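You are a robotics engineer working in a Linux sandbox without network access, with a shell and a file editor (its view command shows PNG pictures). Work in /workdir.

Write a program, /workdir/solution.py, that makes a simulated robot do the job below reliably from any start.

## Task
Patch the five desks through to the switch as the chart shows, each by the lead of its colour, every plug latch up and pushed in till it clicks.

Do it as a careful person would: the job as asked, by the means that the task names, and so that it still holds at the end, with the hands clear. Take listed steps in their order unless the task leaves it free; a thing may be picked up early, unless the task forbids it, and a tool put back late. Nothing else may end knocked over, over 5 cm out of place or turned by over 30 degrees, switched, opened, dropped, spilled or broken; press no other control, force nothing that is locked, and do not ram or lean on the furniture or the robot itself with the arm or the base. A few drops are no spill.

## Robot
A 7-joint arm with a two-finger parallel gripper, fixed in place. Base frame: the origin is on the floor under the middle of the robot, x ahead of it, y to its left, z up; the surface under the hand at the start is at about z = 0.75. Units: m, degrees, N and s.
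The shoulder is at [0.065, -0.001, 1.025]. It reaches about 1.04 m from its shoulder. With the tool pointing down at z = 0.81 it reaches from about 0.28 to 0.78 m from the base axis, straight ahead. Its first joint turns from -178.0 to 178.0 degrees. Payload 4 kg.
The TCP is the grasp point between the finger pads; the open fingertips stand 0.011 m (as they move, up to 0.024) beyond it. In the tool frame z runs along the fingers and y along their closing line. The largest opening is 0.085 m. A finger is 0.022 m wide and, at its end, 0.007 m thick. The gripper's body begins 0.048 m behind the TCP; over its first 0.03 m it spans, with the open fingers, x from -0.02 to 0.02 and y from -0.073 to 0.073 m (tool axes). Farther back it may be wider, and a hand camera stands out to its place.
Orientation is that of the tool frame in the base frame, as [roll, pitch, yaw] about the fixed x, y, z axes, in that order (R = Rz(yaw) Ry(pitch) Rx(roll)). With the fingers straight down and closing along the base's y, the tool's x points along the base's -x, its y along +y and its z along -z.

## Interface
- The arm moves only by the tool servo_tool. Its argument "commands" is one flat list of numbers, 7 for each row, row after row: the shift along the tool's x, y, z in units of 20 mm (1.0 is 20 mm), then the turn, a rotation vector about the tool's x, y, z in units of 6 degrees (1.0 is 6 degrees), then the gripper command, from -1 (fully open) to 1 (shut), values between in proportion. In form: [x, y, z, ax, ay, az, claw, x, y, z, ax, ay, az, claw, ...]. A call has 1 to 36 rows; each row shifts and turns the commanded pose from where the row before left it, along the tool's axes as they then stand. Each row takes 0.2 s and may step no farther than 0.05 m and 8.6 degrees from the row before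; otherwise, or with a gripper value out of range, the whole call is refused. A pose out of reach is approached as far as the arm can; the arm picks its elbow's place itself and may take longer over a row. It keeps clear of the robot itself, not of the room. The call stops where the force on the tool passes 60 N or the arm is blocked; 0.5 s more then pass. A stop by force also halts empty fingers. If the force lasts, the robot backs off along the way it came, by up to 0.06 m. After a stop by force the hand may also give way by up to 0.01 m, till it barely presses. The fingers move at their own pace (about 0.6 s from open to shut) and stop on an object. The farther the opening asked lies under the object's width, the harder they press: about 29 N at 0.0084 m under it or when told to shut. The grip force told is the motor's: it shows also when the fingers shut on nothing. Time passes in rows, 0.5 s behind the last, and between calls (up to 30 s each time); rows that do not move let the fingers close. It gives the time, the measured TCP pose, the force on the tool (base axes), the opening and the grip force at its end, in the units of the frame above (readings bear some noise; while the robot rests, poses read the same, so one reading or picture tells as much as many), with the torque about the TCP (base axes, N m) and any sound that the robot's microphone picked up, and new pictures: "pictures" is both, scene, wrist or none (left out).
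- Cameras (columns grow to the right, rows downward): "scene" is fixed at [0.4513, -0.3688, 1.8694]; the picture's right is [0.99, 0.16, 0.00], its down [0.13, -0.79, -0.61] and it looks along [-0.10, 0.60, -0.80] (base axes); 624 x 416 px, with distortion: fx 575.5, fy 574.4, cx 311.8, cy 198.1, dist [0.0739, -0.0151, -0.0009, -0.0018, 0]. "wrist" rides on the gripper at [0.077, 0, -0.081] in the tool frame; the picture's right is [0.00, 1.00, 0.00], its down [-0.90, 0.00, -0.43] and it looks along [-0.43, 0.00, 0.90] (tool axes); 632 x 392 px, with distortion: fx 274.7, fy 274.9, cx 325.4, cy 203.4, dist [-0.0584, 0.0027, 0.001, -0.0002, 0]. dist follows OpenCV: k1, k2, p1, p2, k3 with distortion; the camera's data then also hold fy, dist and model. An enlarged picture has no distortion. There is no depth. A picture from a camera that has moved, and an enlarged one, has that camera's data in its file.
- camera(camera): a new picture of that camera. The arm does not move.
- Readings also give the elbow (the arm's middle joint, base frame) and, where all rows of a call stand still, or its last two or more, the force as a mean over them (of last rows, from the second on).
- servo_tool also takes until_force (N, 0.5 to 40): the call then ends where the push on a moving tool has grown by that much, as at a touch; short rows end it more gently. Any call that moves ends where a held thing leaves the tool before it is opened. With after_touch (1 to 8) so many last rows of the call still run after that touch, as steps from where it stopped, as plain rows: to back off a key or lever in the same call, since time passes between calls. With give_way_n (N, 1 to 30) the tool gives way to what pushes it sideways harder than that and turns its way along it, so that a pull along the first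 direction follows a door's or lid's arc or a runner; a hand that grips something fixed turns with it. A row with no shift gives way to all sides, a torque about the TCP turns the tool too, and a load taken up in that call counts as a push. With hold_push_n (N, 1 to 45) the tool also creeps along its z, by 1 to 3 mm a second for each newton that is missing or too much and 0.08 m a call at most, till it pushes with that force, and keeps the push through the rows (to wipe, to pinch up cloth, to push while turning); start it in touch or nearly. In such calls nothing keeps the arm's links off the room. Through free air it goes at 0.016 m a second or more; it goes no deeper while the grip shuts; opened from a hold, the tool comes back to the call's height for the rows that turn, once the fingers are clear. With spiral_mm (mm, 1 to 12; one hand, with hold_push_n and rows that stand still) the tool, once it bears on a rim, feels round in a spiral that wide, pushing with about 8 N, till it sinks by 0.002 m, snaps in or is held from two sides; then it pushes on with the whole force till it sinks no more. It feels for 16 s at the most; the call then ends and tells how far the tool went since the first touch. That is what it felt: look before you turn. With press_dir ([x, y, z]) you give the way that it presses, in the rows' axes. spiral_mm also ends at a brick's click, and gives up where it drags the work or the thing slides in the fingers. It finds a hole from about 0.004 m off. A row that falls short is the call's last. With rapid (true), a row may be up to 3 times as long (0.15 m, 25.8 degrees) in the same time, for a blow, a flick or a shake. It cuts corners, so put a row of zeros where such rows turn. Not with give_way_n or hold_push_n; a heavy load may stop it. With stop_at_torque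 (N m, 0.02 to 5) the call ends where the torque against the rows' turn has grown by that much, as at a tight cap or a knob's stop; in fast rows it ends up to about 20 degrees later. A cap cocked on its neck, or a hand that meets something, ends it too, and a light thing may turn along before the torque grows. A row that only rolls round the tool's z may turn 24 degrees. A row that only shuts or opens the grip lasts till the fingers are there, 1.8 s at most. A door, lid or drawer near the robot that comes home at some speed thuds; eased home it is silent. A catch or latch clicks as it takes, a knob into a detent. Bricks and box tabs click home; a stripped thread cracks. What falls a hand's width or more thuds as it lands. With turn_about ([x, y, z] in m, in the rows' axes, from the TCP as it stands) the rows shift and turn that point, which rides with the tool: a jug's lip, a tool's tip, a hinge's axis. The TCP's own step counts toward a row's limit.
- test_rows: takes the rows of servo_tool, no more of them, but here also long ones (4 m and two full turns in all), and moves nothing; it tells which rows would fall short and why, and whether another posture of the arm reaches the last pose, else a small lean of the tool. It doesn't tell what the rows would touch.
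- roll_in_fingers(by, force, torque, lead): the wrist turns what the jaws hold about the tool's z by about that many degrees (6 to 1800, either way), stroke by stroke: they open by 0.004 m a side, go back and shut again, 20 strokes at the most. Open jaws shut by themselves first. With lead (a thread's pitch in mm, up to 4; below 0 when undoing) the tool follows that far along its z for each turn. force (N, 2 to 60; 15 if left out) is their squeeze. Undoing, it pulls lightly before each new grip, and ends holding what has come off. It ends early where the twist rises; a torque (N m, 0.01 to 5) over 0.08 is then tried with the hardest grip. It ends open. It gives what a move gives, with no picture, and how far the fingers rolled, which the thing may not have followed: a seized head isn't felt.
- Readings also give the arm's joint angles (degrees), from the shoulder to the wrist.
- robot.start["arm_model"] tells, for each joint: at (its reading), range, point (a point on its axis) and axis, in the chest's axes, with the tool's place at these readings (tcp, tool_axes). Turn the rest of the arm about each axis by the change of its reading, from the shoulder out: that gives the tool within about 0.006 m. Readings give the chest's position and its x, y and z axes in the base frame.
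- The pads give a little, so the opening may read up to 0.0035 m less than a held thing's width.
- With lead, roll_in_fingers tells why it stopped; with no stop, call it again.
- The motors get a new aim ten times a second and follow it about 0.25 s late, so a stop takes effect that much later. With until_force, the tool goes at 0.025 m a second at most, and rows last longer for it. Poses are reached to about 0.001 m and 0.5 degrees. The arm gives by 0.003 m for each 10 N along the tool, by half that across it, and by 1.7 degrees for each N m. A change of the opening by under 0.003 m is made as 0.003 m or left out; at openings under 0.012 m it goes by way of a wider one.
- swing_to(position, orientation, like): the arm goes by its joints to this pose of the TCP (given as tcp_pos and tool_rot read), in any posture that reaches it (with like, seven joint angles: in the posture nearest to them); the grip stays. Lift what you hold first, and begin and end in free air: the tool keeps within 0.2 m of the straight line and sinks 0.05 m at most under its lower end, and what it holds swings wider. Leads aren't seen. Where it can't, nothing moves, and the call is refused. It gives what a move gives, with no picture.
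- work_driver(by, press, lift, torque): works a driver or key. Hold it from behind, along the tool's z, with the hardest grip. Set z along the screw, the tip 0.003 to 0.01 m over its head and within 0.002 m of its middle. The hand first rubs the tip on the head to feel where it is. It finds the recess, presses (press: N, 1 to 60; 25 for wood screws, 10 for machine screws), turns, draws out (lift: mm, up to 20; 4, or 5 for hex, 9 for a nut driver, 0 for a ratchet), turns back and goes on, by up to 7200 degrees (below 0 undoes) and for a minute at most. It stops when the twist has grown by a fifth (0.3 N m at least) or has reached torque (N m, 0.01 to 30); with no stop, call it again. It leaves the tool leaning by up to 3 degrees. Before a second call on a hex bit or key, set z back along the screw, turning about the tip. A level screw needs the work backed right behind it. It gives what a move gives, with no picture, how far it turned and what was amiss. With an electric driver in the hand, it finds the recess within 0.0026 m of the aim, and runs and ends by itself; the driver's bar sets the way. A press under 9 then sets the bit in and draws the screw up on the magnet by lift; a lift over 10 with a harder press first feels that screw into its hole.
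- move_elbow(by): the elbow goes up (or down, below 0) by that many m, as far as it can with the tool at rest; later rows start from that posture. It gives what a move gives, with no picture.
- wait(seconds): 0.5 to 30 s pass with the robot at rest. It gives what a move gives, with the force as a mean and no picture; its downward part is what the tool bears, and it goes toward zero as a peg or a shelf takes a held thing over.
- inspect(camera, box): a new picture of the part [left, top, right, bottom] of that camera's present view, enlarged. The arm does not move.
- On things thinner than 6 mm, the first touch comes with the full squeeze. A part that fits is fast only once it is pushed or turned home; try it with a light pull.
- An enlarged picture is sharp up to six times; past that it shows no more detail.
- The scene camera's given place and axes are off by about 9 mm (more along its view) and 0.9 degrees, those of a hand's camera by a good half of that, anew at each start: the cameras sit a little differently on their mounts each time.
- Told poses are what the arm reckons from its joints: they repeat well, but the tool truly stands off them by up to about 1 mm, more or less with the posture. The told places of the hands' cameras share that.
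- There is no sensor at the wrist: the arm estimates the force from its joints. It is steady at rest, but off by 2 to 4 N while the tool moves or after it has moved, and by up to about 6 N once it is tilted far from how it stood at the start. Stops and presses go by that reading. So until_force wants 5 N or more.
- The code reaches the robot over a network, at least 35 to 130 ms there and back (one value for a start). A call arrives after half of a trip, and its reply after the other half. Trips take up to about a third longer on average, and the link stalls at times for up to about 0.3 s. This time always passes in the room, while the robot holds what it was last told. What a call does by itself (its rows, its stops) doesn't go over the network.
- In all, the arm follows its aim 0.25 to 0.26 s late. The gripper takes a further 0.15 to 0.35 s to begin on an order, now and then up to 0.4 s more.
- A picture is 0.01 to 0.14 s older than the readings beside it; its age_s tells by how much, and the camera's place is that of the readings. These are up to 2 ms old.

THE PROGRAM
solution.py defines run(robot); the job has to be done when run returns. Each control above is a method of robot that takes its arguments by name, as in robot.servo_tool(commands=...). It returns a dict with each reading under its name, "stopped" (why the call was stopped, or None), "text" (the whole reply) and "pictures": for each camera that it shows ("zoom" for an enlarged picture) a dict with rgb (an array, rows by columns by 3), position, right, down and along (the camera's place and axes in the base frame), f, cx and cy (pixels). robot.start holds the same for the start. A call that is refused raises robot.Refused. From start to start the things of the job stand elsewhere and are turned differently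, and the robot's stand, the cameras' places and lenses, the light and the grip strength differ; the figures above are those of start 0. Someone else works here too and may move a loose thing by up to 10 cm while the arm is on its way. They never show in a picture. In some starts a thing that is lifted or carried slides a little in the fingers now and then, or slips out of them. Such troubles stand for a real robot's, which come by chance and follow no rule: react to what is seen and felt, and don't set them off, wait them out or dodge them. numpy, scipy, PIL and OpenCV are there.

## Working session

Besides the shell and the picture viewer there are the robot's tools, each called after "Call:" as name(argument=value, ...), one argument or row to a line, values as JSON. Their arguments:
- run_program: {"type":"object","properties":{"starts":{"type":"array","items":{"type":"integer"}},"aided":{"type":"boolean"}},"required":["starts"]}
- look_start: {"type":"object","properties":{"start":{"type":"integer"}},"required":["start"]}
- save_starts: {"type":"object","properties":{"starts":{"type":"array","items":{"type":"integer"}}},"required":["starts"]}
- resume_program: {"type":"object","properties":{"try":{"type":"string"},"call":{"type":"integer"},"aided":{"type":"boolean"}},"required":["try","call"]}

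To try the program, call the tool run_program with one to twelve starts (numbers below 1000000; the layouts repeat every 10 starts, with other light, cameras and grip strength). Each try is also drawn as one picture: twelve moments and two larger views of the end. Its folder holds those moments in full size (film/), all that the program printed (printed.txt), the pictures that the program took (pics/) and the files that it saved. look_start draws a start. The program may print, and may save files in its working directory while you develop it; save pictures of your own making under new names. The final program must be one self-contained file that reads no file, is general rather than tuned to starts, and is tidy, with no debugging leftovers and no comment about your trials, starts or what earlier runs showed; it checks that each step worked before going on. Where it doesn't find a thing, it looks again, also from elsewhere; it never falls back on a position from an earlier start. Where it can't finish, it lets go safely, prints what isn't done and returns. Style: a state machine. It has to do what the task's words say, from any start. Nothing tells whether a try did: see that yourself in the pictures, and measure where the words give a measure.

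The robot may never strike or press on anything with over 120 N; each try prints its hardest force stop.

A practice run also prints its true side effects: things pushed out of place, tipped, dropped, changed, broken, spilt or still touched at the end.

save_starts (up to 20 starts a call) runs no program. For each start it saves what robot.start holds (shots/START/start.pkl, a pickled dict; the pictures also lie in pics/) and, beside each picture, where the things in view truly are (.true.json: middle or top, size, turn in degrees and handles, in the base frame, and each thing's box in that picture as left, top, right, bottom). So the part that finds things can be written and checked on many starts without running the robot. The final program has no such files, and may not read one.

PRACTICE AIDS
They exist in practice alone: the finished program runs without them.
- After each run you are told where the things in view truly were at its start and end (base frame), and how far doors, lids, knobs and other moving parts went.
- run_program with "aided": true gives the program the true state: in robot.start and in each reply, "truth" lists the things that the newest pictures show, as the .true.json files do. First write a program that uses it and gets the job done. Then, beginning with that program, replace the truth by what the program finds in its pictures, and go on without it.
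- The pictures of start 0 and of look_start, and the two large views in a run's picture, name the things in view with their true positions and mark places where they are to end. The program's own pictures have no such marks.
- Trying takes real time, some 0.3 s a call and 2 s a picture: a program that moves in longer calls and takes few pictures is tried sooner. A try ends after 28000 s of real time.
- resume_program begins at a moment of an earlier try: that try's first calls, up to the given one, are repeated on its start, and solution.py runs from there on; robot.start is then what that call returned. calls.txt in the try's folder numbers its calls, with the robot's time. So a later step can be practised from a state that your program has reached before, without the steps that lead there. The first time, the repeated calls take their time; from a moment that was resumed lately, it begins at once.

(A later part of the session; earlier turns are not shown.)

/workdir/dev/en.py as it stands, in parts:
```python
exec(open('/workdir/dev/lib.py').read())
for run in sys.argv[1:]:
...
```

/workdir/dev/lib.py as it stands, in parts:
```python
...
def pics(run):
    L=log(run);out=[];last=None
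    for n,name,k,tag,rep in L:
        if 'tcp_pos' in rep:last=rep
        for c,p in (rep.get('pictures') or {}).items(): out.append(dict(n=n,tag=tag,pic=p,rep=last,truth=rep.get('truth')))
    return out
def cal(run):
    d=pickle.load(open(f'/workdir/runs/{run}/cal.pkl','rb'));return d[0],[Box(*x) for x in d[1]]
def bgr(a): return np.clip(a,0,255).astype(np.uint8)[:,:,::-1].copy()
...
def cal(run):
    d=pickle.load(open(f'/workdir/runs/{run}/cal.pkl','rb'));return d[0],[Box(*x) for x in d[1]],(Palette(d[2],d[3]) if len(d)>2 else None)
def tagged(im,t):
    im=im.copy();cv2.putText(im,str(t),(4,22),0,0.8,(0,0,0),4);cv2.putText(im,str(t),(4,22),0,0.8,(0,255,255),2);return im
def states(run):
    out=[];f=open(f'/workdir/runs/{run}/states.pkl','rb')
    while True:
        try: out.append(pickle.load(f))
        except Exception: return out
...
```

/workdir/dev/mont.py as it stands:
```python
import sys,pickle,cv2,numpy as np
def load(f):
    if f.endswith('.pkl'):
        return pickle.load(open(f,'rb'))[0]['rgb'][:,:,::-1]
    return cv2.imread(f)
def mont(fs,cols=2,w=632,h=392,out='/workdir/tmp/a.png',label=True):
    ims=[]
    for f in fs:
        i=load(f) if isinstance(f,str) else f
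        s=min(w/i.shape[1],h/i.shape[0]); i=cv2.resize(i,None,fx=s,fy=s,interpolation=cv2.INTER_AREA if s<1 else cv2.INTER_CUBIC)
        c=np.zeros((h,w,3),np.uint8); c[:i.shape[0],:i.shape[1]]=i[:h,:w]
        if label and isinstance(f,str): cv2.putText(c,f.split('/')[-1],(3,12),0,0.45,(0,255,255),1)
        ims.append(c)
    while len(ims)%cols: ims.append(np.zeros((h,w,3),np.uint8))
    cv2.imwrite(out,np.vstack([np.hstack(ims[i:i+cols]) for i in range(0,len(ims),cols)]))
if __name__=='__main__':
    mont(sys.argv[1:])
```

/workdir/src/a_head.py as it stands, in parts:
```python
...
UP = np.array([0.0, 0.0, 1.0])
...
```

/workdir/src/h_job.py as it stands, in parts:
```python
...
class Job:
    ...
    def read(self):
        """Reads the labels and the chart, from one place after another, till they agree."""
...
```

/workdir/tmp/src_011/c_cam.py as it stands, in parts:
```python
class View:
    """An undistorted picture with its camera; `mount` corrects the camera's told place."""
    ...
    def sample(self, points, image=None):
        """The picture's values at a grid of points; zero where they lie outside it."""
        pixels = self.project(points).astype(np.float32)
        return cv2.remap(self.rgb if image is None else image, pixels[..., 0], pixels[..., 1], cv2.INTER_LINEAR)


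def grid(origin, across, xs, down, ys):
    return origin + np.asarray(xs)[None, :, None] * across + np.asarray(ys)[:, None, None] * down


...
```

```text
    [198] pressed 24 0.0134 [-23.6  -6.8   6.6] snap
    [199] home 0.0134 [-23.7  -6.8   6.6]
    [204] seat P0(0.6462,0.3289,0.7797 y0.4 p0.3 r0.1 s0.79) [-0.125   0.2683  0.0183]
[209] t=379 DONE yellow lead in 007 P0(0.6462,0.3289,0.7797 y0.4 p0.3 r0.1 s0.79)
time 378.6 calls 209

start 6: the program ran to its end; ended at 285 s after 176 calls; force stops 0; side effects: none; picture: runs/013_start6/film.png
truly, at the start (base frame, m): yellow patch lead middle [0.563, 0.216, 0.753]; yellow plug middle [0.451, 0.333, 0.756], turned 36.0 degrees; yellow plug middle [0.485, 0.358, 0.756], turned 36.0 degrees; blue patch lead middle [0.427, 0.118, 0.753]; blue plug middle [0.285, 0.196, 0.756], turned 54.0 degrees; blue plug middle [0.31, 0.23, 0.756], turned 54.0 degrees; red patch lead middle [0.245, 0.482, 0.753]; red plug middle [0.376, 0.382, 0.756], turned -108.0 degrees; red plug middle [0.389, 0.422, 0.756], turned -108.0 degrees; green patch lead middle [0.097, 0.541, 0.754]; green plug middle [0.158, 0.399, 0.756], turned -136.0 degrees; green plug middle [0.225, 0.428, 0.756], turned -137.0 degrees; orange patch lead middle [0.151, 0.429, 0.753]; orange plug middle [0.258, 0.309, 0.756], turned -128.0 degrees; orange plug middle [0.286, 0.34, 0.756], turned -132.0 degrees; patch chart middle [0.594, 0.572, 0.883], turned -45.0 degrees
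truly, at the end (base frame, m): yellow patch lead middle [0.287, 0.372, 0.765]; yellow plug middle [0.263, 0.586, 0.78], turned -43.0 degrees; yellow plug middle [0.502, 0.347, 0.78], turned -45.0 degrees; blue patch lead middle [0.425, 0.117, 0.753]; blue plug middle [0.285, 0.196, 0.756], turned 54.0 degrees; blue plug middle [0.299, 0.216, 0.756], turned 62.0 degrees; red patch lead middle [0.245, 0.482, 0.753]; red plug middle [0.376, 0.382, 0.756], turned -108.0 degrees; red plug middle [0.389, 0.422, 0.756], turned -108.0 degrees; green patch lead middle [0.097, 0.542, 0.754]; green plug middle [0.157, 0.4, 0.756], turned -138.0 degrees; green plug middle [0.225, 0.428, 0.756], turned -137.0 degrees; orange patch lead middle [0.149, 0.43, 0.753]; orange plug middle [0.262, 0.324, 0.756], turned -118.0 degrees; orange plug middle [0.286, 0.34, 0.756], turned -132.0 degrees
.7745] 105.0090
[87] t=137 TOW yellow lead in 007 P0(0.4546,0.3273,0.7560 y130.0 p0.0 r0.0 s0.88)
    [87] tow [0.4759 0.2999 0.7745] 7 [0.4975 0.2334 0.7745] 111.5062
    [93] touched 0.0036 shut 0.0000
[100] t=158 INSPECT yellow lead in 007 P0(0.4574,0.3301,0.7560 y120.0 p0.0 r0.0 s0.90)
    [102] near P0(0.4570,0.3326,0.7562 y119.0 p-0.0 r0.2 s0.78) notch 0.0023 covered False G(gap22 roll0 run0)
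        truth-est [ 0.1  0.  -0.2] yaw -0.0 tilt 90 q [ 60  41  27  86 159 -58  92]
    [106] touched -0.0008
    [108] shut 0.0140 [-0.      0.0002  0.0002]
    [111] carried [-0.1 -0.9  2.3] 0.0140
    [112] align P0(0.2375,0.5597,0.7791 y45.3 p-0.1 r-0.1 s0.55) [ 0.3532 -0.5452  0.0177] True [ 0.   0.  -0.1] 0.0011
        truth-est [ 0.3  0.6 -0.1] yaw -0.0 tilt 90 q [ 93  57  43  75 141 -64  -1]
    [114] met 0.0008
    [115] spiral 0.0085
    [116] pressed 17 0.0133 [-17.2  -2.6   4.6] snap
    [117] home 0.0133 [-17.   -2.3   4.6]
    [122] seat P0(0.2595,0.5837,0.7800 y45.2 p0.1 r0.3 s0.81) [-0.0927  0.3651  0.0114]
[127] t=213 INSPECT yellow lead in 2 P0(0.4575,0.4122,0.7560 y40.0 p0.0 r0.0 s0.96)
    [129] near P0(0.4553,0.4119,0.7561 y41.5 p-0.1 r-0.0 s0.77) notch 0.0020 covered False None
        truth-est [ 0.3 -0.8 -0.1] yaw -0.5 tilt 90 q [ 64  56  45  62 143 -75  16]
    [129] INSPECT -> TOW
    [129] tow [0.4323 0.3898 0.7745] 13 [0.3682 0.2767 0.7745] 56.6163
    [136] touched -0.0005 shut 0.0068
   [142] heard thud [0.9, 0.1, -0.8]
[145] t=243 INSPECT yellow lead in 2 P0(0.4475,0.3344,0.7560 y-5.0 p0.0 r0.0 s0.97)
    [147] near P0(0.4453,0.3350,0.7562 y-2.7 p0.1 r0.1 s0.79) notch 0.0017 covered False G(gap22 roll-0 run0)
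        truth-est [-0.2  0.2 -0.2] yaw -0.3 tilt 87 q [ 66  50  54  82 138 -69 -11]
    [151] touched -0.0007
    [153] shut 0.0140 [-0.0001 -0.0004  0.0003]
    [155] via True [-0.3533 -0.2125 -0.1   ] [ -23.2 -304.6  269.5]
    [157] via True [ 1.2 -0.2 -0.6] [ -99.3 -337.1  269.4]
    [160] carried [ 0.  -0.8  1.2] 0.0140
    [162] align P0(0.4765,0.3217,0.7795 y44.6 p-0.6 r0.1 s0.61) [ 0.1389 -0.0632 -0.1865] True [-0.   0.1  0.1] 0.0011
        truth-est [-0.5 -0.1  0.5] yaw 0.0 tilt 90 q [ 60  49  39  90 144 -54  36]
    [164] met 0.0090
    [165] pressed 17 0.0138 [-17.3   1.1   5.1] snap
    [166] home 0.0138 [-17.2   1.2   5.2]
    [171] seat P0(0.4988,0.3446,0.7800 y44.4 p0.2 r-0.1 s0.81) [ 0.0103 -0.1204  0.0144]
[176] t=285 DONE yellow lead in 2 P0(0.4988,0.3446,0.7800 y44.4 p0.2 r-0.1 s0.81)
time 284.7 calls 176

start 16: the program ran to its end; ended at 390 s after 247 calls; force stops 0; side effects: none; picture: runs/013_start16/film.png
truly, at the start (base frame, m): yellow patch lead middle [0.563, 0.216, 0.753]; yellow plug middle [0.451, 0.333, 0.756], turned 36.0 degrees; yellow plug middle [0.485, 0.358, 0.756], turned 36.0 degrees; blue patch lead middle [0.427, 0.118, 0.753]; blue plug middle [0.285, 0.196, 0.756], turned 54.0 degrees; blue plug middle [0.31, 0.23, 0.756], turned 54.0 degrees; red patch lead middle [0.245, 0.482, 0.753]; red plug middle [0.376, 0.382, 0.756], turned -108.0 degrees; red plug middle [0.389, 0.422, 0.756], turned -108.0 degrees; green patch lead middle [0.097, 0.541, 0.754]; green plug middle [0.158, 0.399, 0.756], turned -136.0 degrees; green plug middle [0.225, 0.428, 0.756], turned -137.0 degrees; orange patch lead middle [0.151, 0.429, 0.753]; orange plug middle [0.258, 0.309, 0.756], turned -128.0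 degrees; orange plug middle [0.286, 0.34, 0.756], turned -132.0 degrees; patch chart middle [0.594, 0.572, 0.883], turned -45.0 degrees
truly, at the end (base frame, m): yellow patch lead middle [0.287, 0.372, 0.763]; yellow plug middle [0.263, 0.586, 0.78], turned -44.0 degrees; yellow plug middle [0.501, 0.348, 0.78], turned -47.0 degrees; blue patch lead middle [0.426, 0.117, 0.753]; blue plug middle [0.285, 0.196, 0.756], turned 54.0 degrees; blue plug middle [0.31, 0.23, 0.756], turned 54.0 degrees; red patch lead middle [0.335, 0.326, 0.764]; red plug middle [0.555, 0.294, 0.78], turned -46.0 degrees; red plug middle [0.316, 0.533, 0.78], turned -44.0 degrees; green patch lead middle [0.33, 0.311, 0.769]; green plug middle [0.529, 0.32, 0.78], turned -45.0 degrees; green plug middle [0.343, 0.506, 0.78], turned -45.0 degrees; orange patch lead middle [0.151, 0.429, 0.753]; orange plug middle [0.267, 0.322, 0.756], turned -118.0 degrees; orange plug middle [0.286, 0.34, 0.756], turned -132.0 degrees
3]
    [173] met 0.0004
   [174] STOP stopped in row 10: it sank and bears again, or is held from two sides; the commanded pose is now the measured 
    [174] spiral 0.0118
    [175] pressed 17 0.0123 [-17.6   3.2   3.1] snap
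    [176] home 0.0127 [-16.3   3.4   2.8]
    [181] seat P2(0.5528,0.2905,0.7797 y45.2 p0.2 r-0.3 s0.80) [-0.4023 -0.4933  0.0138]
[186] t=299 INSPECT green lead in 010 P3(0.2187,0.4331,0.7557 y-45.0 p0.0 r0.0 s0.78)
    [188] near P3(0.2206,0.4323,0.7559 y-45.2 p0.0 r-0.1 s0.65) notch 0.0022 covered True G(gap22 roll0 run48)
        truth-est [ 0.1 -0.7  0.1] yaw 0.2 tilt 90 q [  47   33  -26  102 -161  -49 -126]
    [191] touched 0.0000
    [193] shut 0.0140 [-0.0008  0.0004  0.0004]
    [197] carried [-0.8 -0.3 -1.9] 0.0140
    [198] align P3(0.3178,0.4800,0.7794 y44.7 p-0.6 r-0.1 s0.63) [ 0.1656  0.2742 -0.5908] True [-0.   0.1 -0.3] 0.0013
        truth-est [ 0.5 -0.2  0.6] yaw 0.1 tilt 90 q [  38   56  -45   84 -137  -59  -49]
    [200] met 0.0073
    [201] pressed 17 0.0126 [-13.2  -1.9   2. ] snap
    [202] home 0.0134 [-17.5  -2.8   3.8]
    [207] seat P3(0.3403,0.5032,0.7797 y44.7 p0.0 r-0.2 s0.80) [-0.1759  0.1599  0.0208]
[212] t=338 INSPECT green lead in 3 P3(0.1565,0.3991,0.7557 y-35.0 p0.0 r0.0 s0.92)
    [214] near P3(0.1589,0.3976,0.7559 y-36.5 p-0.0 r0.1 s0.66) notch 0.0023 covered False G(gap22 roll0 run0)
        truth-est [ 0.1 -0.2  0.1] yaw 0.5 tilt 90 q [  46   30  -34  110 -157  -46 -128]
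    [217] touched 0.0041
    [219] shut 0.0140 [0.0001 0.0005 0.0046]
    [221] via True [-1.2  1.2 -2.3] [-180.9   55.4  220.4]
    [223] via True [-1.2  0.9 -0.4] [-150.4 -100.8  380. ]
    [225] via True [ 0.1  0.6 -2.3] [ -89.6 -331.8   89.9]
    [228] carried [ 0.6  1.6 -1.9] 0.0140
    [230] align P3(0.5034,0.2954,0.7813 y45.0 p0.2 r0.1 s0.69) [0.7 0.  1.1] True [ 0.   0.  -0.1] 0.0011
        truth-est [ 1.2 -0.  -0.3] yaw -0.2 tilt 90 q [  12   52  -39   86 -143  -55  -17]
    [232] met -0.0008
   [233] STOP stopped in row 10: it sank and bears again, or is held from two sides; the commanded pose is now the measured 
    [233] spiral 0.0062
    [234] pressed 17 0.0062 [-17.2   1.7   1.2] 
    [235] pressed 24 0.0078 [-24.4   1.3   5. ] 
    [236] pressed 31 0.0130 [-30.7   2.5   5.7] snap
    [237] home 0.0131 [-31.1   1.8   6.2]
    [242] seat P3(0.5261,0.3176,0.7797 y45.2 p0.0 r-0.2 s0.80) [-0.0194 -0.3758  0.0161]
[247] t=390 DONE green lead in 3 P3(0.5261,0.3176,0.7797 y45.2 p0.0 r-0.2 s0.80)
time 390.2 calls 247

start 26: the program ran to its end; ended at 404 s after 259 calls; force stops 0; side effects: none; picture: runs/013_start26/film.png
truly, at the start (base frame, m): yellow patch lead middle [0.563, 0.216, 0.753]; yellow plug middle [0.451, 0.333, 0.756], turned 36.0 degrees; yellow plug middle [0.485, 0.358, 0.756], turned 36.0 degrees; blue patch lead middle [0.427, 0.118, 0.753]; blue plug middle [0.285, 0.196, 0.756], turned 54.0 degrees; blue plug middle [0.31, 0.23, 0.756], turned 54.0 degrees; red patch lead middle [0.245, 0.482, 0.753]; red plug middle [0.376, 0.382, 0.756], turned -108.0 degrees; red plug middle [0.389, 0.422, 0.756], turned -108.0 degrees; green patch lead middle [0.097, 0.541, 0.754]; green plug middle [0.158,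 0.399, 0.756], turned -136.0 degrees; green plug middle [0.225, 0.428, 0.756], turned -137.0 degrees; orange patch lead middle [0.151, 0.429, 0.753]; orange plug middle [0.258, 0.309, 0.756], turned -128.0 degrees; orange plug middle [0.286, 0.34, 0.756], turned -132.0 degrees
truly, at the end (base frame, m): yellow patch lead middle [0.286, 0.373, 0.762]; yellow plug middle [0.263, 0.586, 0.78], turned -44.0 degrees; yellow plug middle [0.501, 0.348, 0.78], turned -46.0 degrees; blue patch lead middle [0.425, 0.115, 0.753]; blue plug middle [0.284, 0.194, 0.756], turned 56.0 degrees; blue plug middle [0.296, 0.206, 0.756], turned 68.0 degrees; red patch lead middle [0.342, 0.318, 0.765]; red plug middle [0.555, 0.294, 0.78], turned -45.0 degrees; red plug middle [0.317, 0.532, 0.78], turned -44.0 degrees; green patch lead middle [0.334, 0.31, 0.763]; green plug middle [0.529, 0.32, 0.781], turned -45.0 degrees; green plug middle [0.343, 0.506, 0.78], turned -44.0 degrees; orange patch lead middle [0.141, 0.426, 0.753]; orange plug middle [0.219, 0.271, 0.756], turned -146.0 degrees; orange plug middle [0.249, 0.326, 0.756], turned -158.0 degrees
 0.  -0.3] 0.0010
        truth-est [-0.1  0.6  1.4] yaw 0.0 tilt 90 q [  10   52  -36   84 -145  -55  -10]
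    [184] met 0.0073
    [185] pressed 17 0.0135 [-14.7   1.4   1. ] snap
    [186] home 0.0137 [-17.    1.6   1.8]
    [191] seat P2(0.5527,0.2903,0.7796 y45.1 p0.0 r-0.1 s0.80) [-0.1828 -0.137   0.0323]
[196] t=309 INSPECT green lead in 010 P3(0.2201,0.4347,0.7556 y-45.0 p0.0 r0.0 s0.76)
    [198] near P3(0.2218,0.4321,0.7558 y-45.5 p-0.0 r0.0 s0.66) notch 0.0022 covered True G(gap22 roll-0 run48)
        truth-est [-0.1 -0.6  0.2] yaw -0.5 tilt 90 q [  47   34  -26  100 -162  -50 -126]
    [201] touched 0.0000
    [203] shut 0.0140 [-0.0002  0.0011  0.0003]
    [207] carried [-1.2  0.1 -0.5] 0.0140
    [208] align P3(0.3177,0.4796,0.7784 y44.6 p-0.4 r0.0 s0.49) [-0.  -0.1 -1.6] True [ 0.   0.  -0.6] 0.0013
        truth-est [-0.6  0.1  1.6] yaw 0.2 tilt 90 q [  38   56  -45   83 -137  -59  -48]
    [210] met 0.0093
    [211] pressed 17 0.0140 [-19.   -3.5   4.4] snap
    [212] home 0.0139 [-16.2  -2.8   3.7]
    [217] seat P3(0.3403,0.5034,0.7796 y44.5 p-0.1 r-0.3 s0.80) [0.2417 0.5573 0.0195]
[222] t=350 INSPECT green lead in 3 P3(0.1918,0.3300,0.7556 y-55.0 p0.0 r0.0 s0.89)
    [224] near P3(0.1919,0.3289,0.7558 y-56.5 p0.0 r-0.1 s0.48) notch 0.0021 covered False G(gap22 roll0 run0)
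        truth-est [ 0.6 -0.4  0.2] yaw 0.5 tilt 90 q [  37   23  -32  122 -161  -40 -136]
    [227] touched 0.0045
    [229] shut 0.0140 [-0.0007  0.0013  0.0049]
    [231] via True [ 0.4 -0.8 -1. ] [-205.2  -16.3  219.8]
    [233] via True [-1.6 -0.8 -1.7] [-170.8  -59.8  440. ]
    [235] via True [-0.9 -0.4 -1.5] [-139.8 -289.7  379.8]
    [237] via True [ 0.3537 -0.7778 -0.7   ] [ -89.6 -439.6  218.9]
    [239] via True [-0.7072  0.2827 -0.2   ] [ -69.  -489.3   89.6]
    [242] carried [-0.2  0.2 -1.3] 0.0140
    [244] align P3(0.5037,0.2955,0.7804 y45.1 p-1.0 r-0.1 s0.51) [0.6288 0.184  0.8238] True [-0.   0.3 -0.6] 0.0011
        truth-est [ 0.9  0.1 -0.5] yaw -0.2 tilt 91 q [  12   52  -39   86 -143  -55  -16]
    [246] met -0.0003
   [247] STOP stopped in row 10: it sank and bears again, or is held from two sides; the commanded pose is now the measured 
    [247] spiral 0.0121
    [248] pressed 17 0.0125 [-18.5  -0.1   3.6] snap
    [249] home 0.0125 [-18.2  -0.3   3.5]
    [254] seat P3(0.5259,0.3171,0.7796 y45.1 p-0.1 r-0.2 s0.79) [-0.2447 -0.2442  0.0229]
[259] t=404 DONE green lead in 3 P3(0.5259,0.3171,0.7796 y45.1 p-0.1 r-0.2 s0.79)
time 403.5 calls 259

start 36: the program ran to its end; ended at 422 s after 258 calls; force stops 0; side effects: none; picture: runs/013_start36/film.png
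truly, at the start (base frame, m): yellow patch lead middle [0.563, 0.216, 0.753]; yellow plug middle [0.451, 0.333, 0.756], turned 36.0 degrees; yellow plug middle [0.485, 0.358, 0.756], turned 36.0 degrees; blue patch lead middle [0.427, 0.118, 0.753]; blue plug middle [0.285, 0.196, 0.756], turned 54.0 degrees; blue plug middle [0.31, 0.23, 0.756], turned 54.0 degrees; red patch lead middle [0.245, 0.482, 0.753]; red plug middle [0.376, 0.382, 0.756], turned -108.0 degrees; red plug middle [0.389, 0.422, 0.756], turned -108.0 degrees; green patch lead middle [0.097, 0.541, 0.754]; green plug middle [0.158, 0.399, 0.756], turned -136.0 degrees; green plug middle [0.225, 0.428, 0.756], turned -137.0 degrees; orange patch lead middle [0.151, 0.429, 0.753]; orange plug middle [0.258, 0.309, 0.756], turned -128.0 degrees; orange plug middle [0.286, 0.34, 0.756], turned -132.0 degrees
truly, at the end (base frame, m): yellow patch lead middle [0.314, 0.361, 0.765]; yellow plug middle [0.263, 0.586, 0.78], turned -44.0 degrees; yellow plug middle [0.502, 0.347, 0.78], turned -44.0 degrees; blue patch lead middle [0.407, 0.118, 0.753]; blue plug middle [0.269, 0.207, 0.756], turned 55.0 degrees; blue plug middle [0.287, 0.215, 0.756], turned 66.0 degrees; red patch lead middle [0.334, 0.322, 0.765]; red plug middle [0.554, 0.293, 0.78], turned -47.0 degrees; red plug middle [0.317, 0.532, 0.78], turned -43.0 degrees; green patch lead middle [0.329, 0.314, 0.764]; green plug middle [0.529, 0.321, 0.78], turned -45.0 degrees; green plug middle [0.343, 0.506, 0.78], turned -45.0 degrees; orange patch lead middle [0.169, 0.4, 0.753]; orange plug middle [0.284, 0.271, 0.757], turned -128.0 degrees; orange plug middle [0.333, 0.379, 0.756], turned -115.0 degrees
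  6   56  -46   84 -137  -59  -17]
    [178] met 0.0008
   [179] STOP stopped in row 10: it sank and bears again, or is held from two sides; the commanded pose is now the measured 
    [179] spiral 0.0085
    [180] pressed 17 0.0085 [-17.9   2.5   4.9] 
    [181] pressed 24 0.0086 [-23.    3.    5.2] 
    [182] pressed 31 0.0088 [-30.3   4.2   7.6] 
    [183] pressed 38 0.0092 [-33.1   5.1   5.5] 
    [188] seat P2(0.5492,0.2878,0.7800 y45.2 p0.4 r-0.3 s0.80) [-5.  -0.4  0. ]
    [188] RELEASE -> REGRIP
    [191] REGRIP -> PUSH
    [192] pressed 17 0.0113 [-17.    0.7   2.4] snap
    [193] home 0.0114 [-17.    0.7   2.4]
    [198] seat P2(0.5511,0.2898,0.7800 y45.1 p-0.0 r-0.3 s0.80) [-2.2 -0.3  0. ]
[203] t=340 INSPECT green lead in 010 P3(0.2834,0.4225,0.7560 y-35.0 p0.0 r0.0 s0.82)
    [205] near P3(0.2846,0.4208,0.7561 y-38.2 p-0.2 r-0.0 s0.78) notch 0.0021 covered False G(gap22 roll0 run0)
        truth-est [ 0.5 -0.1 -0.1] yaw 0.2 tilt 90 q [  37   38  -31   95 -157  -53 -112]
    [208] touched 0.0038
    [210] shut 0.0141 [-0.0002  0.0005  0.0045]
    [213] carried [-0.4 -2.9 -0.7] 0.0141
    [214] align P3(0.3174,0.4805,0.7809 y45.2 p-5.3 r-0.1 s0.43) [0.4 0.3 1.1] True [-0.   0.3 -0.5] 0.0014
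        truth-est [ 0.4 -0.8 -0.3] yaw -0.2 tilt 96 q [  38   56  -47   83 -136  -60  -49]
    [216] met 0.0072
    [217] pressed 17 0.0132 [-17.1  -5.2   5.4] snap
    [218] home 0.0132 [-17.2  -5.3   5.3]
    [223] seat P3(0.3396,0.5035,0.7800 y44.7 p-0.2 r-0.3 s0.81) [-0.1886  0.5662  0.0155]
[228] t=377 INSPECT green lead in 3 P3(0.3032,0.3603,0.7560 y-15.0 p0.0 r0.0 s0.91)
    [230] near P3(0.3040,0.3602,0.7561 y-17.1 p-0.1 r-0.1 s0.79) notch 0.0020 covered False G(gap19 roll-0 run24)
        truth-est [ 0.6 -0.9 -0.1] yaw 0.1 tilt 90 q [  26   37  -38  100 -152  -52  -90]
    [234] touched -0.0003
    [236] shut 0.0141 [ 0.0006  0.     -0.0001]
    [239] via True [-1.3  0.  -1.7] [ -71.4 -490.    88.7]
    [242] carried [ 1.1 -4.2 -0.6] 0.0141
    [244] align P3(0.5025,0.2957,0.7803 y45.0 p-0.3 r0.2 s0.42) [ 0.1587  0.2672 -0.1499] True [-0.   0.2 -0.1] 0.0008
        truth-est [ 0.2 -0.9 -0.3] yaw -0.1 tilt 90 q [   8   54  -47   88 -135  -57  -23]
    [246] met 0.0071
    [247] pressed 17 0.0129 [-14.3   0.    4. ] snap
    [248] home 0.0129 [-15.1   0.2   4. ]
    [253] seat P3(0.5253,0.3182,0.7800 y44.5 p-0.2 r-0.3 s0.80) [-0.3294 -0.0268  0.0197]
[258] t=422 DONE green lead in 3 P3(0.5253,0.3182,0.7800 y44.5 p-0.2 r-0.3 s0.80)
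time 421.6 calls 258
```

```bash
cd /workdir; for d in runs/013_*; do echo $d $(stat -c %y $d/cal.pkl | cut -c12-19) $(stat -c %y $d/printed.txt | cut -c12-19); done
cat > dev/ov2.py <<'E'
# rows = runs, columns = the overview after each finished lead (or the last ones)
exec(open('/workdir/dev/lib.py').read())
ims=[]
for run in sys.argv[1:]:
    P=pics(run);m,B,pal=cal(run);S=states(run)
    sel=[p for p in P if p['tag'] in('CHOOSE','RETIRE','CHECK') and p['pic']['f']<300]
    cnt=[sum(k[3] for k in [s for s in S if s[0]<p['n']][-1][3]) for p in sel]
    mid=(B[0].foot+B[1].foot)/2;A=B[0].axes
    g=grid(mid+UP*0.007,-A[:,1],np.arange(-0.42,0.42,0.001),-A[:,0],np.arange(-0.04,0.36,0.001))
    for c in (1,2,4,6):
        p=sel[cnt.index(c)] if c in cnt else sel[-1]
        ims.append(tagged(bgr(View(p['pic'],m).sample(g)*1.2),f"{run[9:]}:{p['n']}"))
mont(ims,4,480,229)
E
python3 dev/ov2.py 013_start{1,11,21,31,9,19,29,39}
```

```text
runs/013_start1 21:08:36 21:19:46
runs/013_start11 21:08:37 21:18:56
runs/013_start16 21:08:19 21:18:48
runs/013_start19 21:08:55 21:17:47
runs/013_start21 21:08:53 21:23:10
runs/013_start26 21:08:21 21:19:22
runs/013_start29 21:08:55 21:20:13
runs/013_start31 21:08:24 21:18:03
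runs/013_start36 21:08:43 21:19:46
runs/013_start39 21:08:42 21:17:03
runs/013_start6 21:08:16 21:14:00
runs/013_start9 21:08:52 21:16:58
```

View /workdir/tmp/a.png

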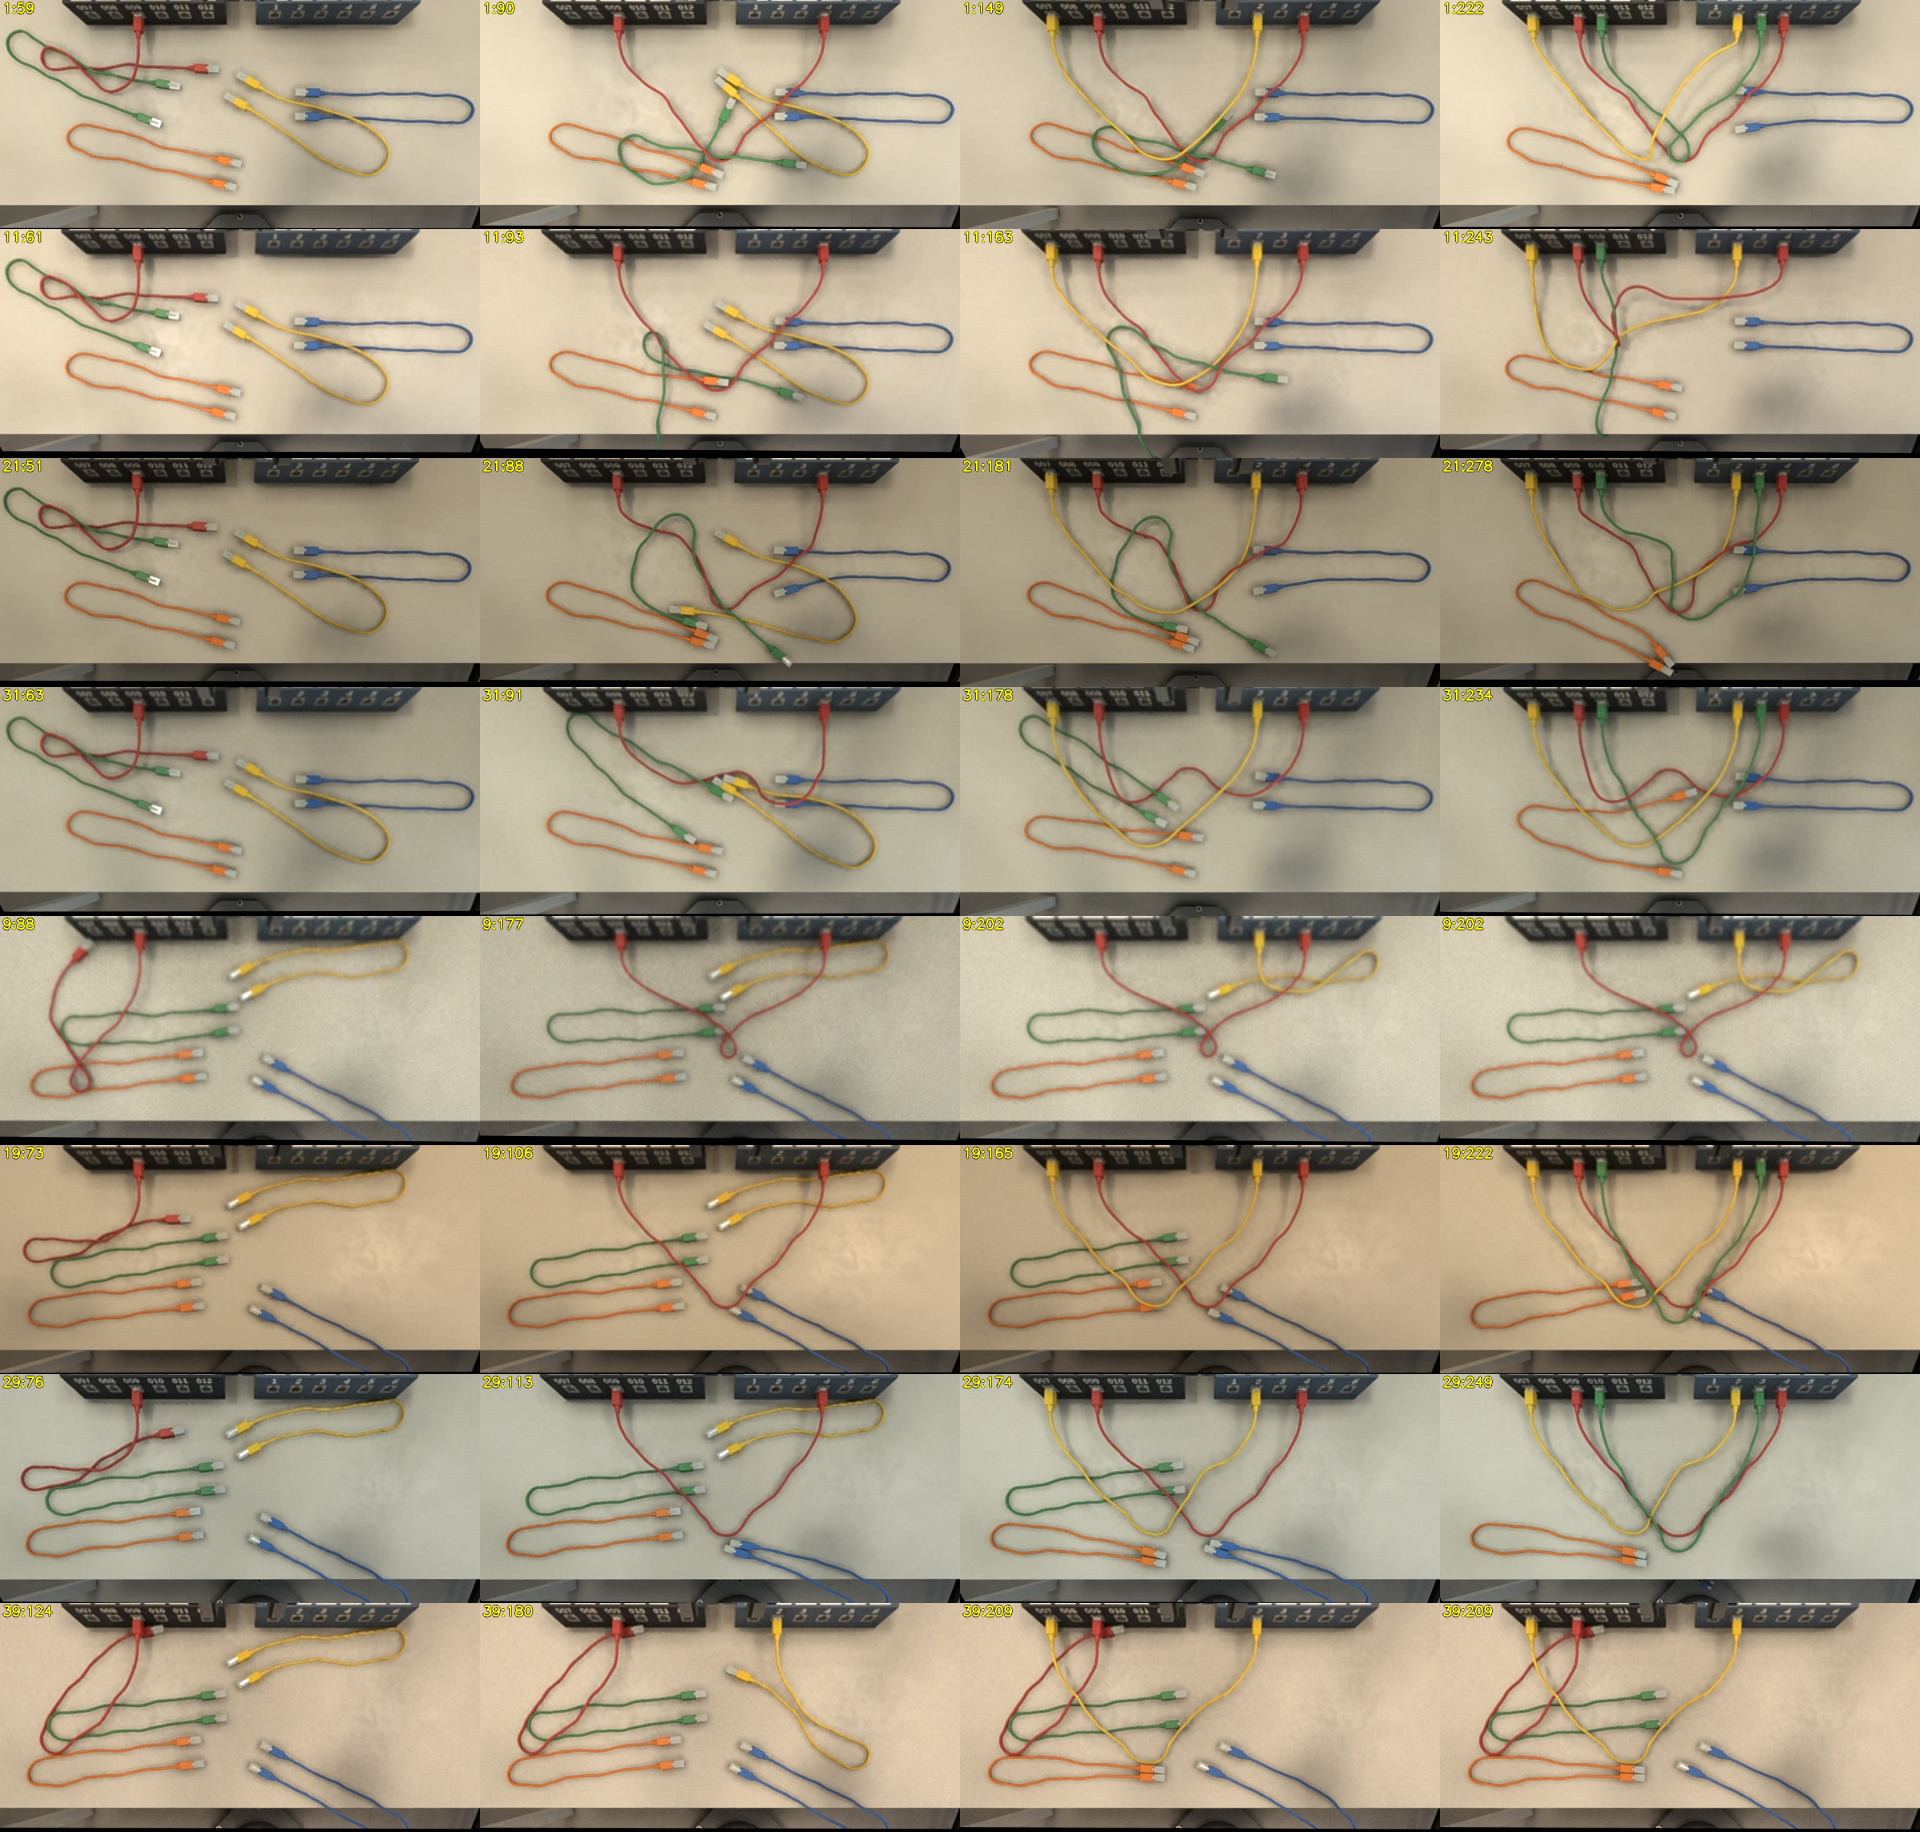

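```bash
cd /workdir && python3 - <<'E'
exec(open('/workdir/dev/lib.py').read())
P={p['n']:p for p in pics('013_start11')}
Q={p['n']:p for p in pics('013_start19')}
def crop(p): 
    im=bgr(p['pic']['rgb']);return cv2.resize(im[60:330,150:500],None,fx=1.8,fy=1.8,interpolation=cv2.INTER_CUBIC)
mont([crop(P[165]),bgr(P[174]['pic']['rgb']),bgr(P[185]['pic']['rgb']),crop(Q[167]),bgr(Q[176]['pic']['rgb']),bgr(Q[185]['pic']['rgb'])],3,560,380)
E
python3 dev/brief.py 013_start9 013_start39 013_start6 013_start29 | cut -c1-200 | grep -v "^ "
```

```text
===== 013_start9
24 INS red>009 (0.651,0.175) -105 s0.81 |n0.78 k1.8 None >TOW tow [0.6628 0.3818 0.774 ] 15 [0.5363 0.4624 0.774 ] -63.3244 h-1 g4.0
42 INS red>009 (0.626,0.274) -8 s0.00 ERR[-10.3, -3.9, 0.5] y-72.9 t90 >TOW tow [0.4985 0.4465 0.774 ] 10 [0.4501 0.5339 0.774 ] -63.7171 h-0 g4.0
59 INS red>009 (0.579,0.356) -75 s0.89 |n0.78 k2.2 G(22 r0 u42) h-0 g14.0 |a0.64 p-0.0 x0.2 z-0.1 k1.0 ERR[-0.5, -2.2, 1.0] y-0.5 t90 m0 [STOP stopped in row 10: it sank and bears again, or is held fr
88 INS red>4 (0.629,0.376) 132 s0.00 ERR[-19.8, -2.3, 0.5] y-177.0 t90 >TOW tow [0.6224 0.3849 0.774 ] 6 [0.5807 0.428 0.774 ] -38.0738 h-1 g14.0
104 INS red>4 (0.525,0.418) 172 s0.00 ERR[-124.2, 32.4, 0.5] y142.7 t90 >TOW tow [0.5608 0.4154 0.774 ] 5 [0.6099 0.4059 0.774 ] 164.3803 h4 g0.0
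118 INS red>4 (0.451,0.365) -25 s0.62 ERR[165.0, 87.8, 0.5] y-20.0 t90 >CHOOSE
125 INS red>4 (0.517,0.405) -168 s0.00 ERR[-118.8, 56.8, 0.5] y123.1 t90 >TOW tow [0.5586 0.4145 0.774 ] 7 [0.6275 0.4023 0.774 ] 152.3869 h3 g1.6
139 INS red>4 (0.635,0.357) -30 s0.79 |n0.78 k2.0 G(22 r0 u0) h-1 g14.0 [via True [-0.8008  0.093  -0.3   ] [  3.9 109.1 228.8]] [via True [-0.5956 -0.5053 -0.4   ] [-100.3 -338.8  239.8]] |a0.52 p-4.
177 INS yel>2 (0.612,0.075) 115 s0.95 |n0.78 k2.1 G(22 r0 u0) h-0 g14.0 |a0.57 p-0.6 x0.2 z-0.2 k0.8 m8 P17! S-1.0
202 DON yel>2 (0.647,-0.008) -0 s0.79 [time 355.9 calls 202]
===== 013_start39
28 INS red>009 (0.649,0.178) -105 s0.87 |n0.79 k2.0 None >TOW tow [0.6593 0.3874 0.7742] 15 [0.5357 0.4723 0.7742] -67.0666 h-0 g4.0
46 INS red>009 (0.602,0.270) -113 s0.00 |n0.70 k2.2 G(19 r8 u12) h6 g0.0 >CHOOSE
60 TOW red>009 (0.633,0.288) -75 s0.86 tow [0.61 0.342 0.7742] 10 [0.5556 0.4258 0.7742] -48.8560 h-0 g4.0
76 INS red>009 (0.376,0.541) 139 s0.00 ERR[-275.6, 26.4, 0.3] y155.2 t90 >TOW tow [0.4047 0.51 0.7742] 15 [0.5221 0.4167 0.7742] 149.5963 h-0 g4.0
93 INS red>009 (0.641,0.239) -116 s0.00 |n0.69 k2.2 G(22 r20 u48) h-1 g15.2 |a0.37 p-4.2 x1.1 z5.8 k0.0 ERR[6.0, 0.2, -7.1] y-0.2 t90 m-6 >ENTER m0 [STOP stopped in row 10: it sank and bears again, or
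124 INS red>4 (0.618,0.260) -12 s0.00 ERR[33.8, -8.6, 0.3] y-68.7 t90 >TOW tow [0.5848 0.2721 0.7742] 4 [0.5474 0.2863 0.7742] -21.8240
136 INS red>4 (0.617,0.259) -4 s0.00 ERR[33.1, -12.7, 0.3] y-76.8 t90 >TOW tow [0.572 0.2721 0.7742] 4 [0.5462 0.3026 0.7742] -48.0113 h0 g3.3
153 INS yel>2 (0.611,0.077) 115 s0.93 |n0.79 k2.2 G(22 r0 u0) h-0 g13.9 |a0.50 p0.3 x0.1 z0.2 k1.4 m-0 [STOP stopped in row 10: it sank and bears again, or is held from two sides; the commanded ] [spi
180 INS yel>007 (0.577,0.043) 65 s0.94 |n0.78 k2.4 G(22 r0 u0) h-0 g13.9 [via True [-1.2 -0.2 -0.1] [-71.6 489.6  89.2]] |a0.48 p-0.7 x-0.0 z-0.5 k1.0 m6 P17 P24! S-0.1
209 DON yel>007 (0.646,0.329) 0 s0.79 [time 378.6 calls 209]
===== 013_start6
25 INS yel>2 (0.489,0.353) 130 s0.83 |n0.79 k2.8 None >TOW tow [0.6173 0.1788 0.7745] 15 [0.6173 0.0288 0.7745] 112.7123
38 INS yel>2 (0.503,0.332) -66 s0.00 ERR[-34.7, -5.4, 0.0] y-168.3 t90 >TOW tow [0.4758 0.3002 0.7745] 6 [0.468 0.2407 0.7745] 145.8990
50 INS yel>2 (0.453,0.332) 125 s0.89 |n0.75 k0.8 G(22 r0 u0) h65 >CHOOSE
62 INS yel>2 (0.590,0.138) -49 s0.00 ERR[-242.4, 23.0, 0.0] y175.0 t90 >TOW tow [0.5673 0.1656 0.7745] 4 [0.5411 0.1958 0.7745] -48.0332
75 INS yel>2 (0.486,0.353) 135 s0.81 |n0.74 k2.8 None >TOW tow [0.6142 0.1832 0.7745] 15 [0.6011 0.0337 0.7745] 105.0090
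87 TOW yel>007 (0.455,0.327) 130 s0.88 tow [0.4759 0.2999 0.7745] 7 [0.4975 0.2334 0.7745] 111.5062 h4 g0.0
100 INS yel>007 (0.457,0.330) 120 s0.90 |n0.78 k2.3 G(22 r0 u0) h-1 g14.0 |a0.55 p-0.1 x0.4 z0.0 k1.1 m1 [spiral 0.0085] P17! S-0.1
127 INS yel>2 (0.458,0.412) 40 s0.96 |n0.77 k2.0 None >TOW tow [0.4323 0.3898 0.7745] 13 [0.3682 0.2767 0.7745] 56.6163 h-0 g6.8 [heard thud [0.9, 0.1, -0.8]]
145 INS yel>2 (0.448,0.334) -5 s0.97 |n0.79 k1.7 G(22 r-0 u0) h-1 g14.0 [via True [-0.3533 -0.2125 -0.1   ] [ -23.2 -304.6  269.5]] [via True [ 1.2 -0.2 -0.6] [ -99.3 -337.1  269.4]] |a0.61 p-0.6 x0.1
176 DON yel>2 (0.499,0.345) 44 s0.81 [time 284.7 calls 176]
===== 013_start29
28 INS red>009 (0.650,0.183) -105 s0.88 |n0.77 k1.8 None >TOW tow [0.6568 0.3851 0.775 ] 15 [0.5296 0.4646 0.775 ] -63.4471 h0 g4.0
46 INS red>009 (0.620,0.282) -75 s0.85 |n0.79 k1.9 G(22 r8 u36) h-1 g14.0 |a0.63 p1.2 x1.3 z4.4 k1.1 ERR[4.2, 0.4, -4.6] y-0.6 t91 m-4 >ENTER m6 P17! S0.1
76 INS red>4 (0.598,0.216) -80 s0.90 |n0.79 k2.0 G(22 r0 u0) h-0 g14.0 [via True [ 0.0942 -0.7008 -0.7   ] [-24.4 -39.6 220.4]] [via True [ 1.4 -1.2 -1. ] [-170.1  -60.   440.4]] [via True [ 0.7  0.2 
113 INS yel>2 (0.611,0.080) 115 s0.92 |n0.80 k2.0 G(22 r0 u0) h-0 g14.0 |a0.58 p-0.5 x0.1 z-0.7 k0.9 m9 P17! S0.7
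138 INS yel>007 (0.574,0.044) 105 s0.95 |n0.80 k2.0 G(22 r0 u0) h0 g14.0 [via True [ 0.6 -1.  -2.7] [-48.8  52.4 219.8]] [via True [ 1.9 -0.5 -1.6] [-170.4   60.4  440.5]] [via True [ 1.6  0.2 -0.4] [
174 INS gre>010 (0.541,0.146) -80 s0.90 |n0.77 k2.0 G(22 r-0 u0) h-0 g14.0 |a0.71 p-0.4 x0.4 z-0.6 k0.9 m1 [STOP stopped in row 10: it sank and bears again, or is held from two sides; the commanded ] 
200 INS gre>3 (0.501,0.134) -80 s0.87 |n0.78 k1.9 G(22 r0 u0) h4 g14.0 [via True [ 1.9 -0.6 -1.2] [-124.7  -79.1  219.8]] [via True [ 1.4 -0.3 -1.1] [-169.6  -60.2  440. ]] [via True [ 1.4  0.3 -1.5] 
249 DON gre>3 (0.645,-0.047) 1 s0.81 [time 393.1 calls 249]
```

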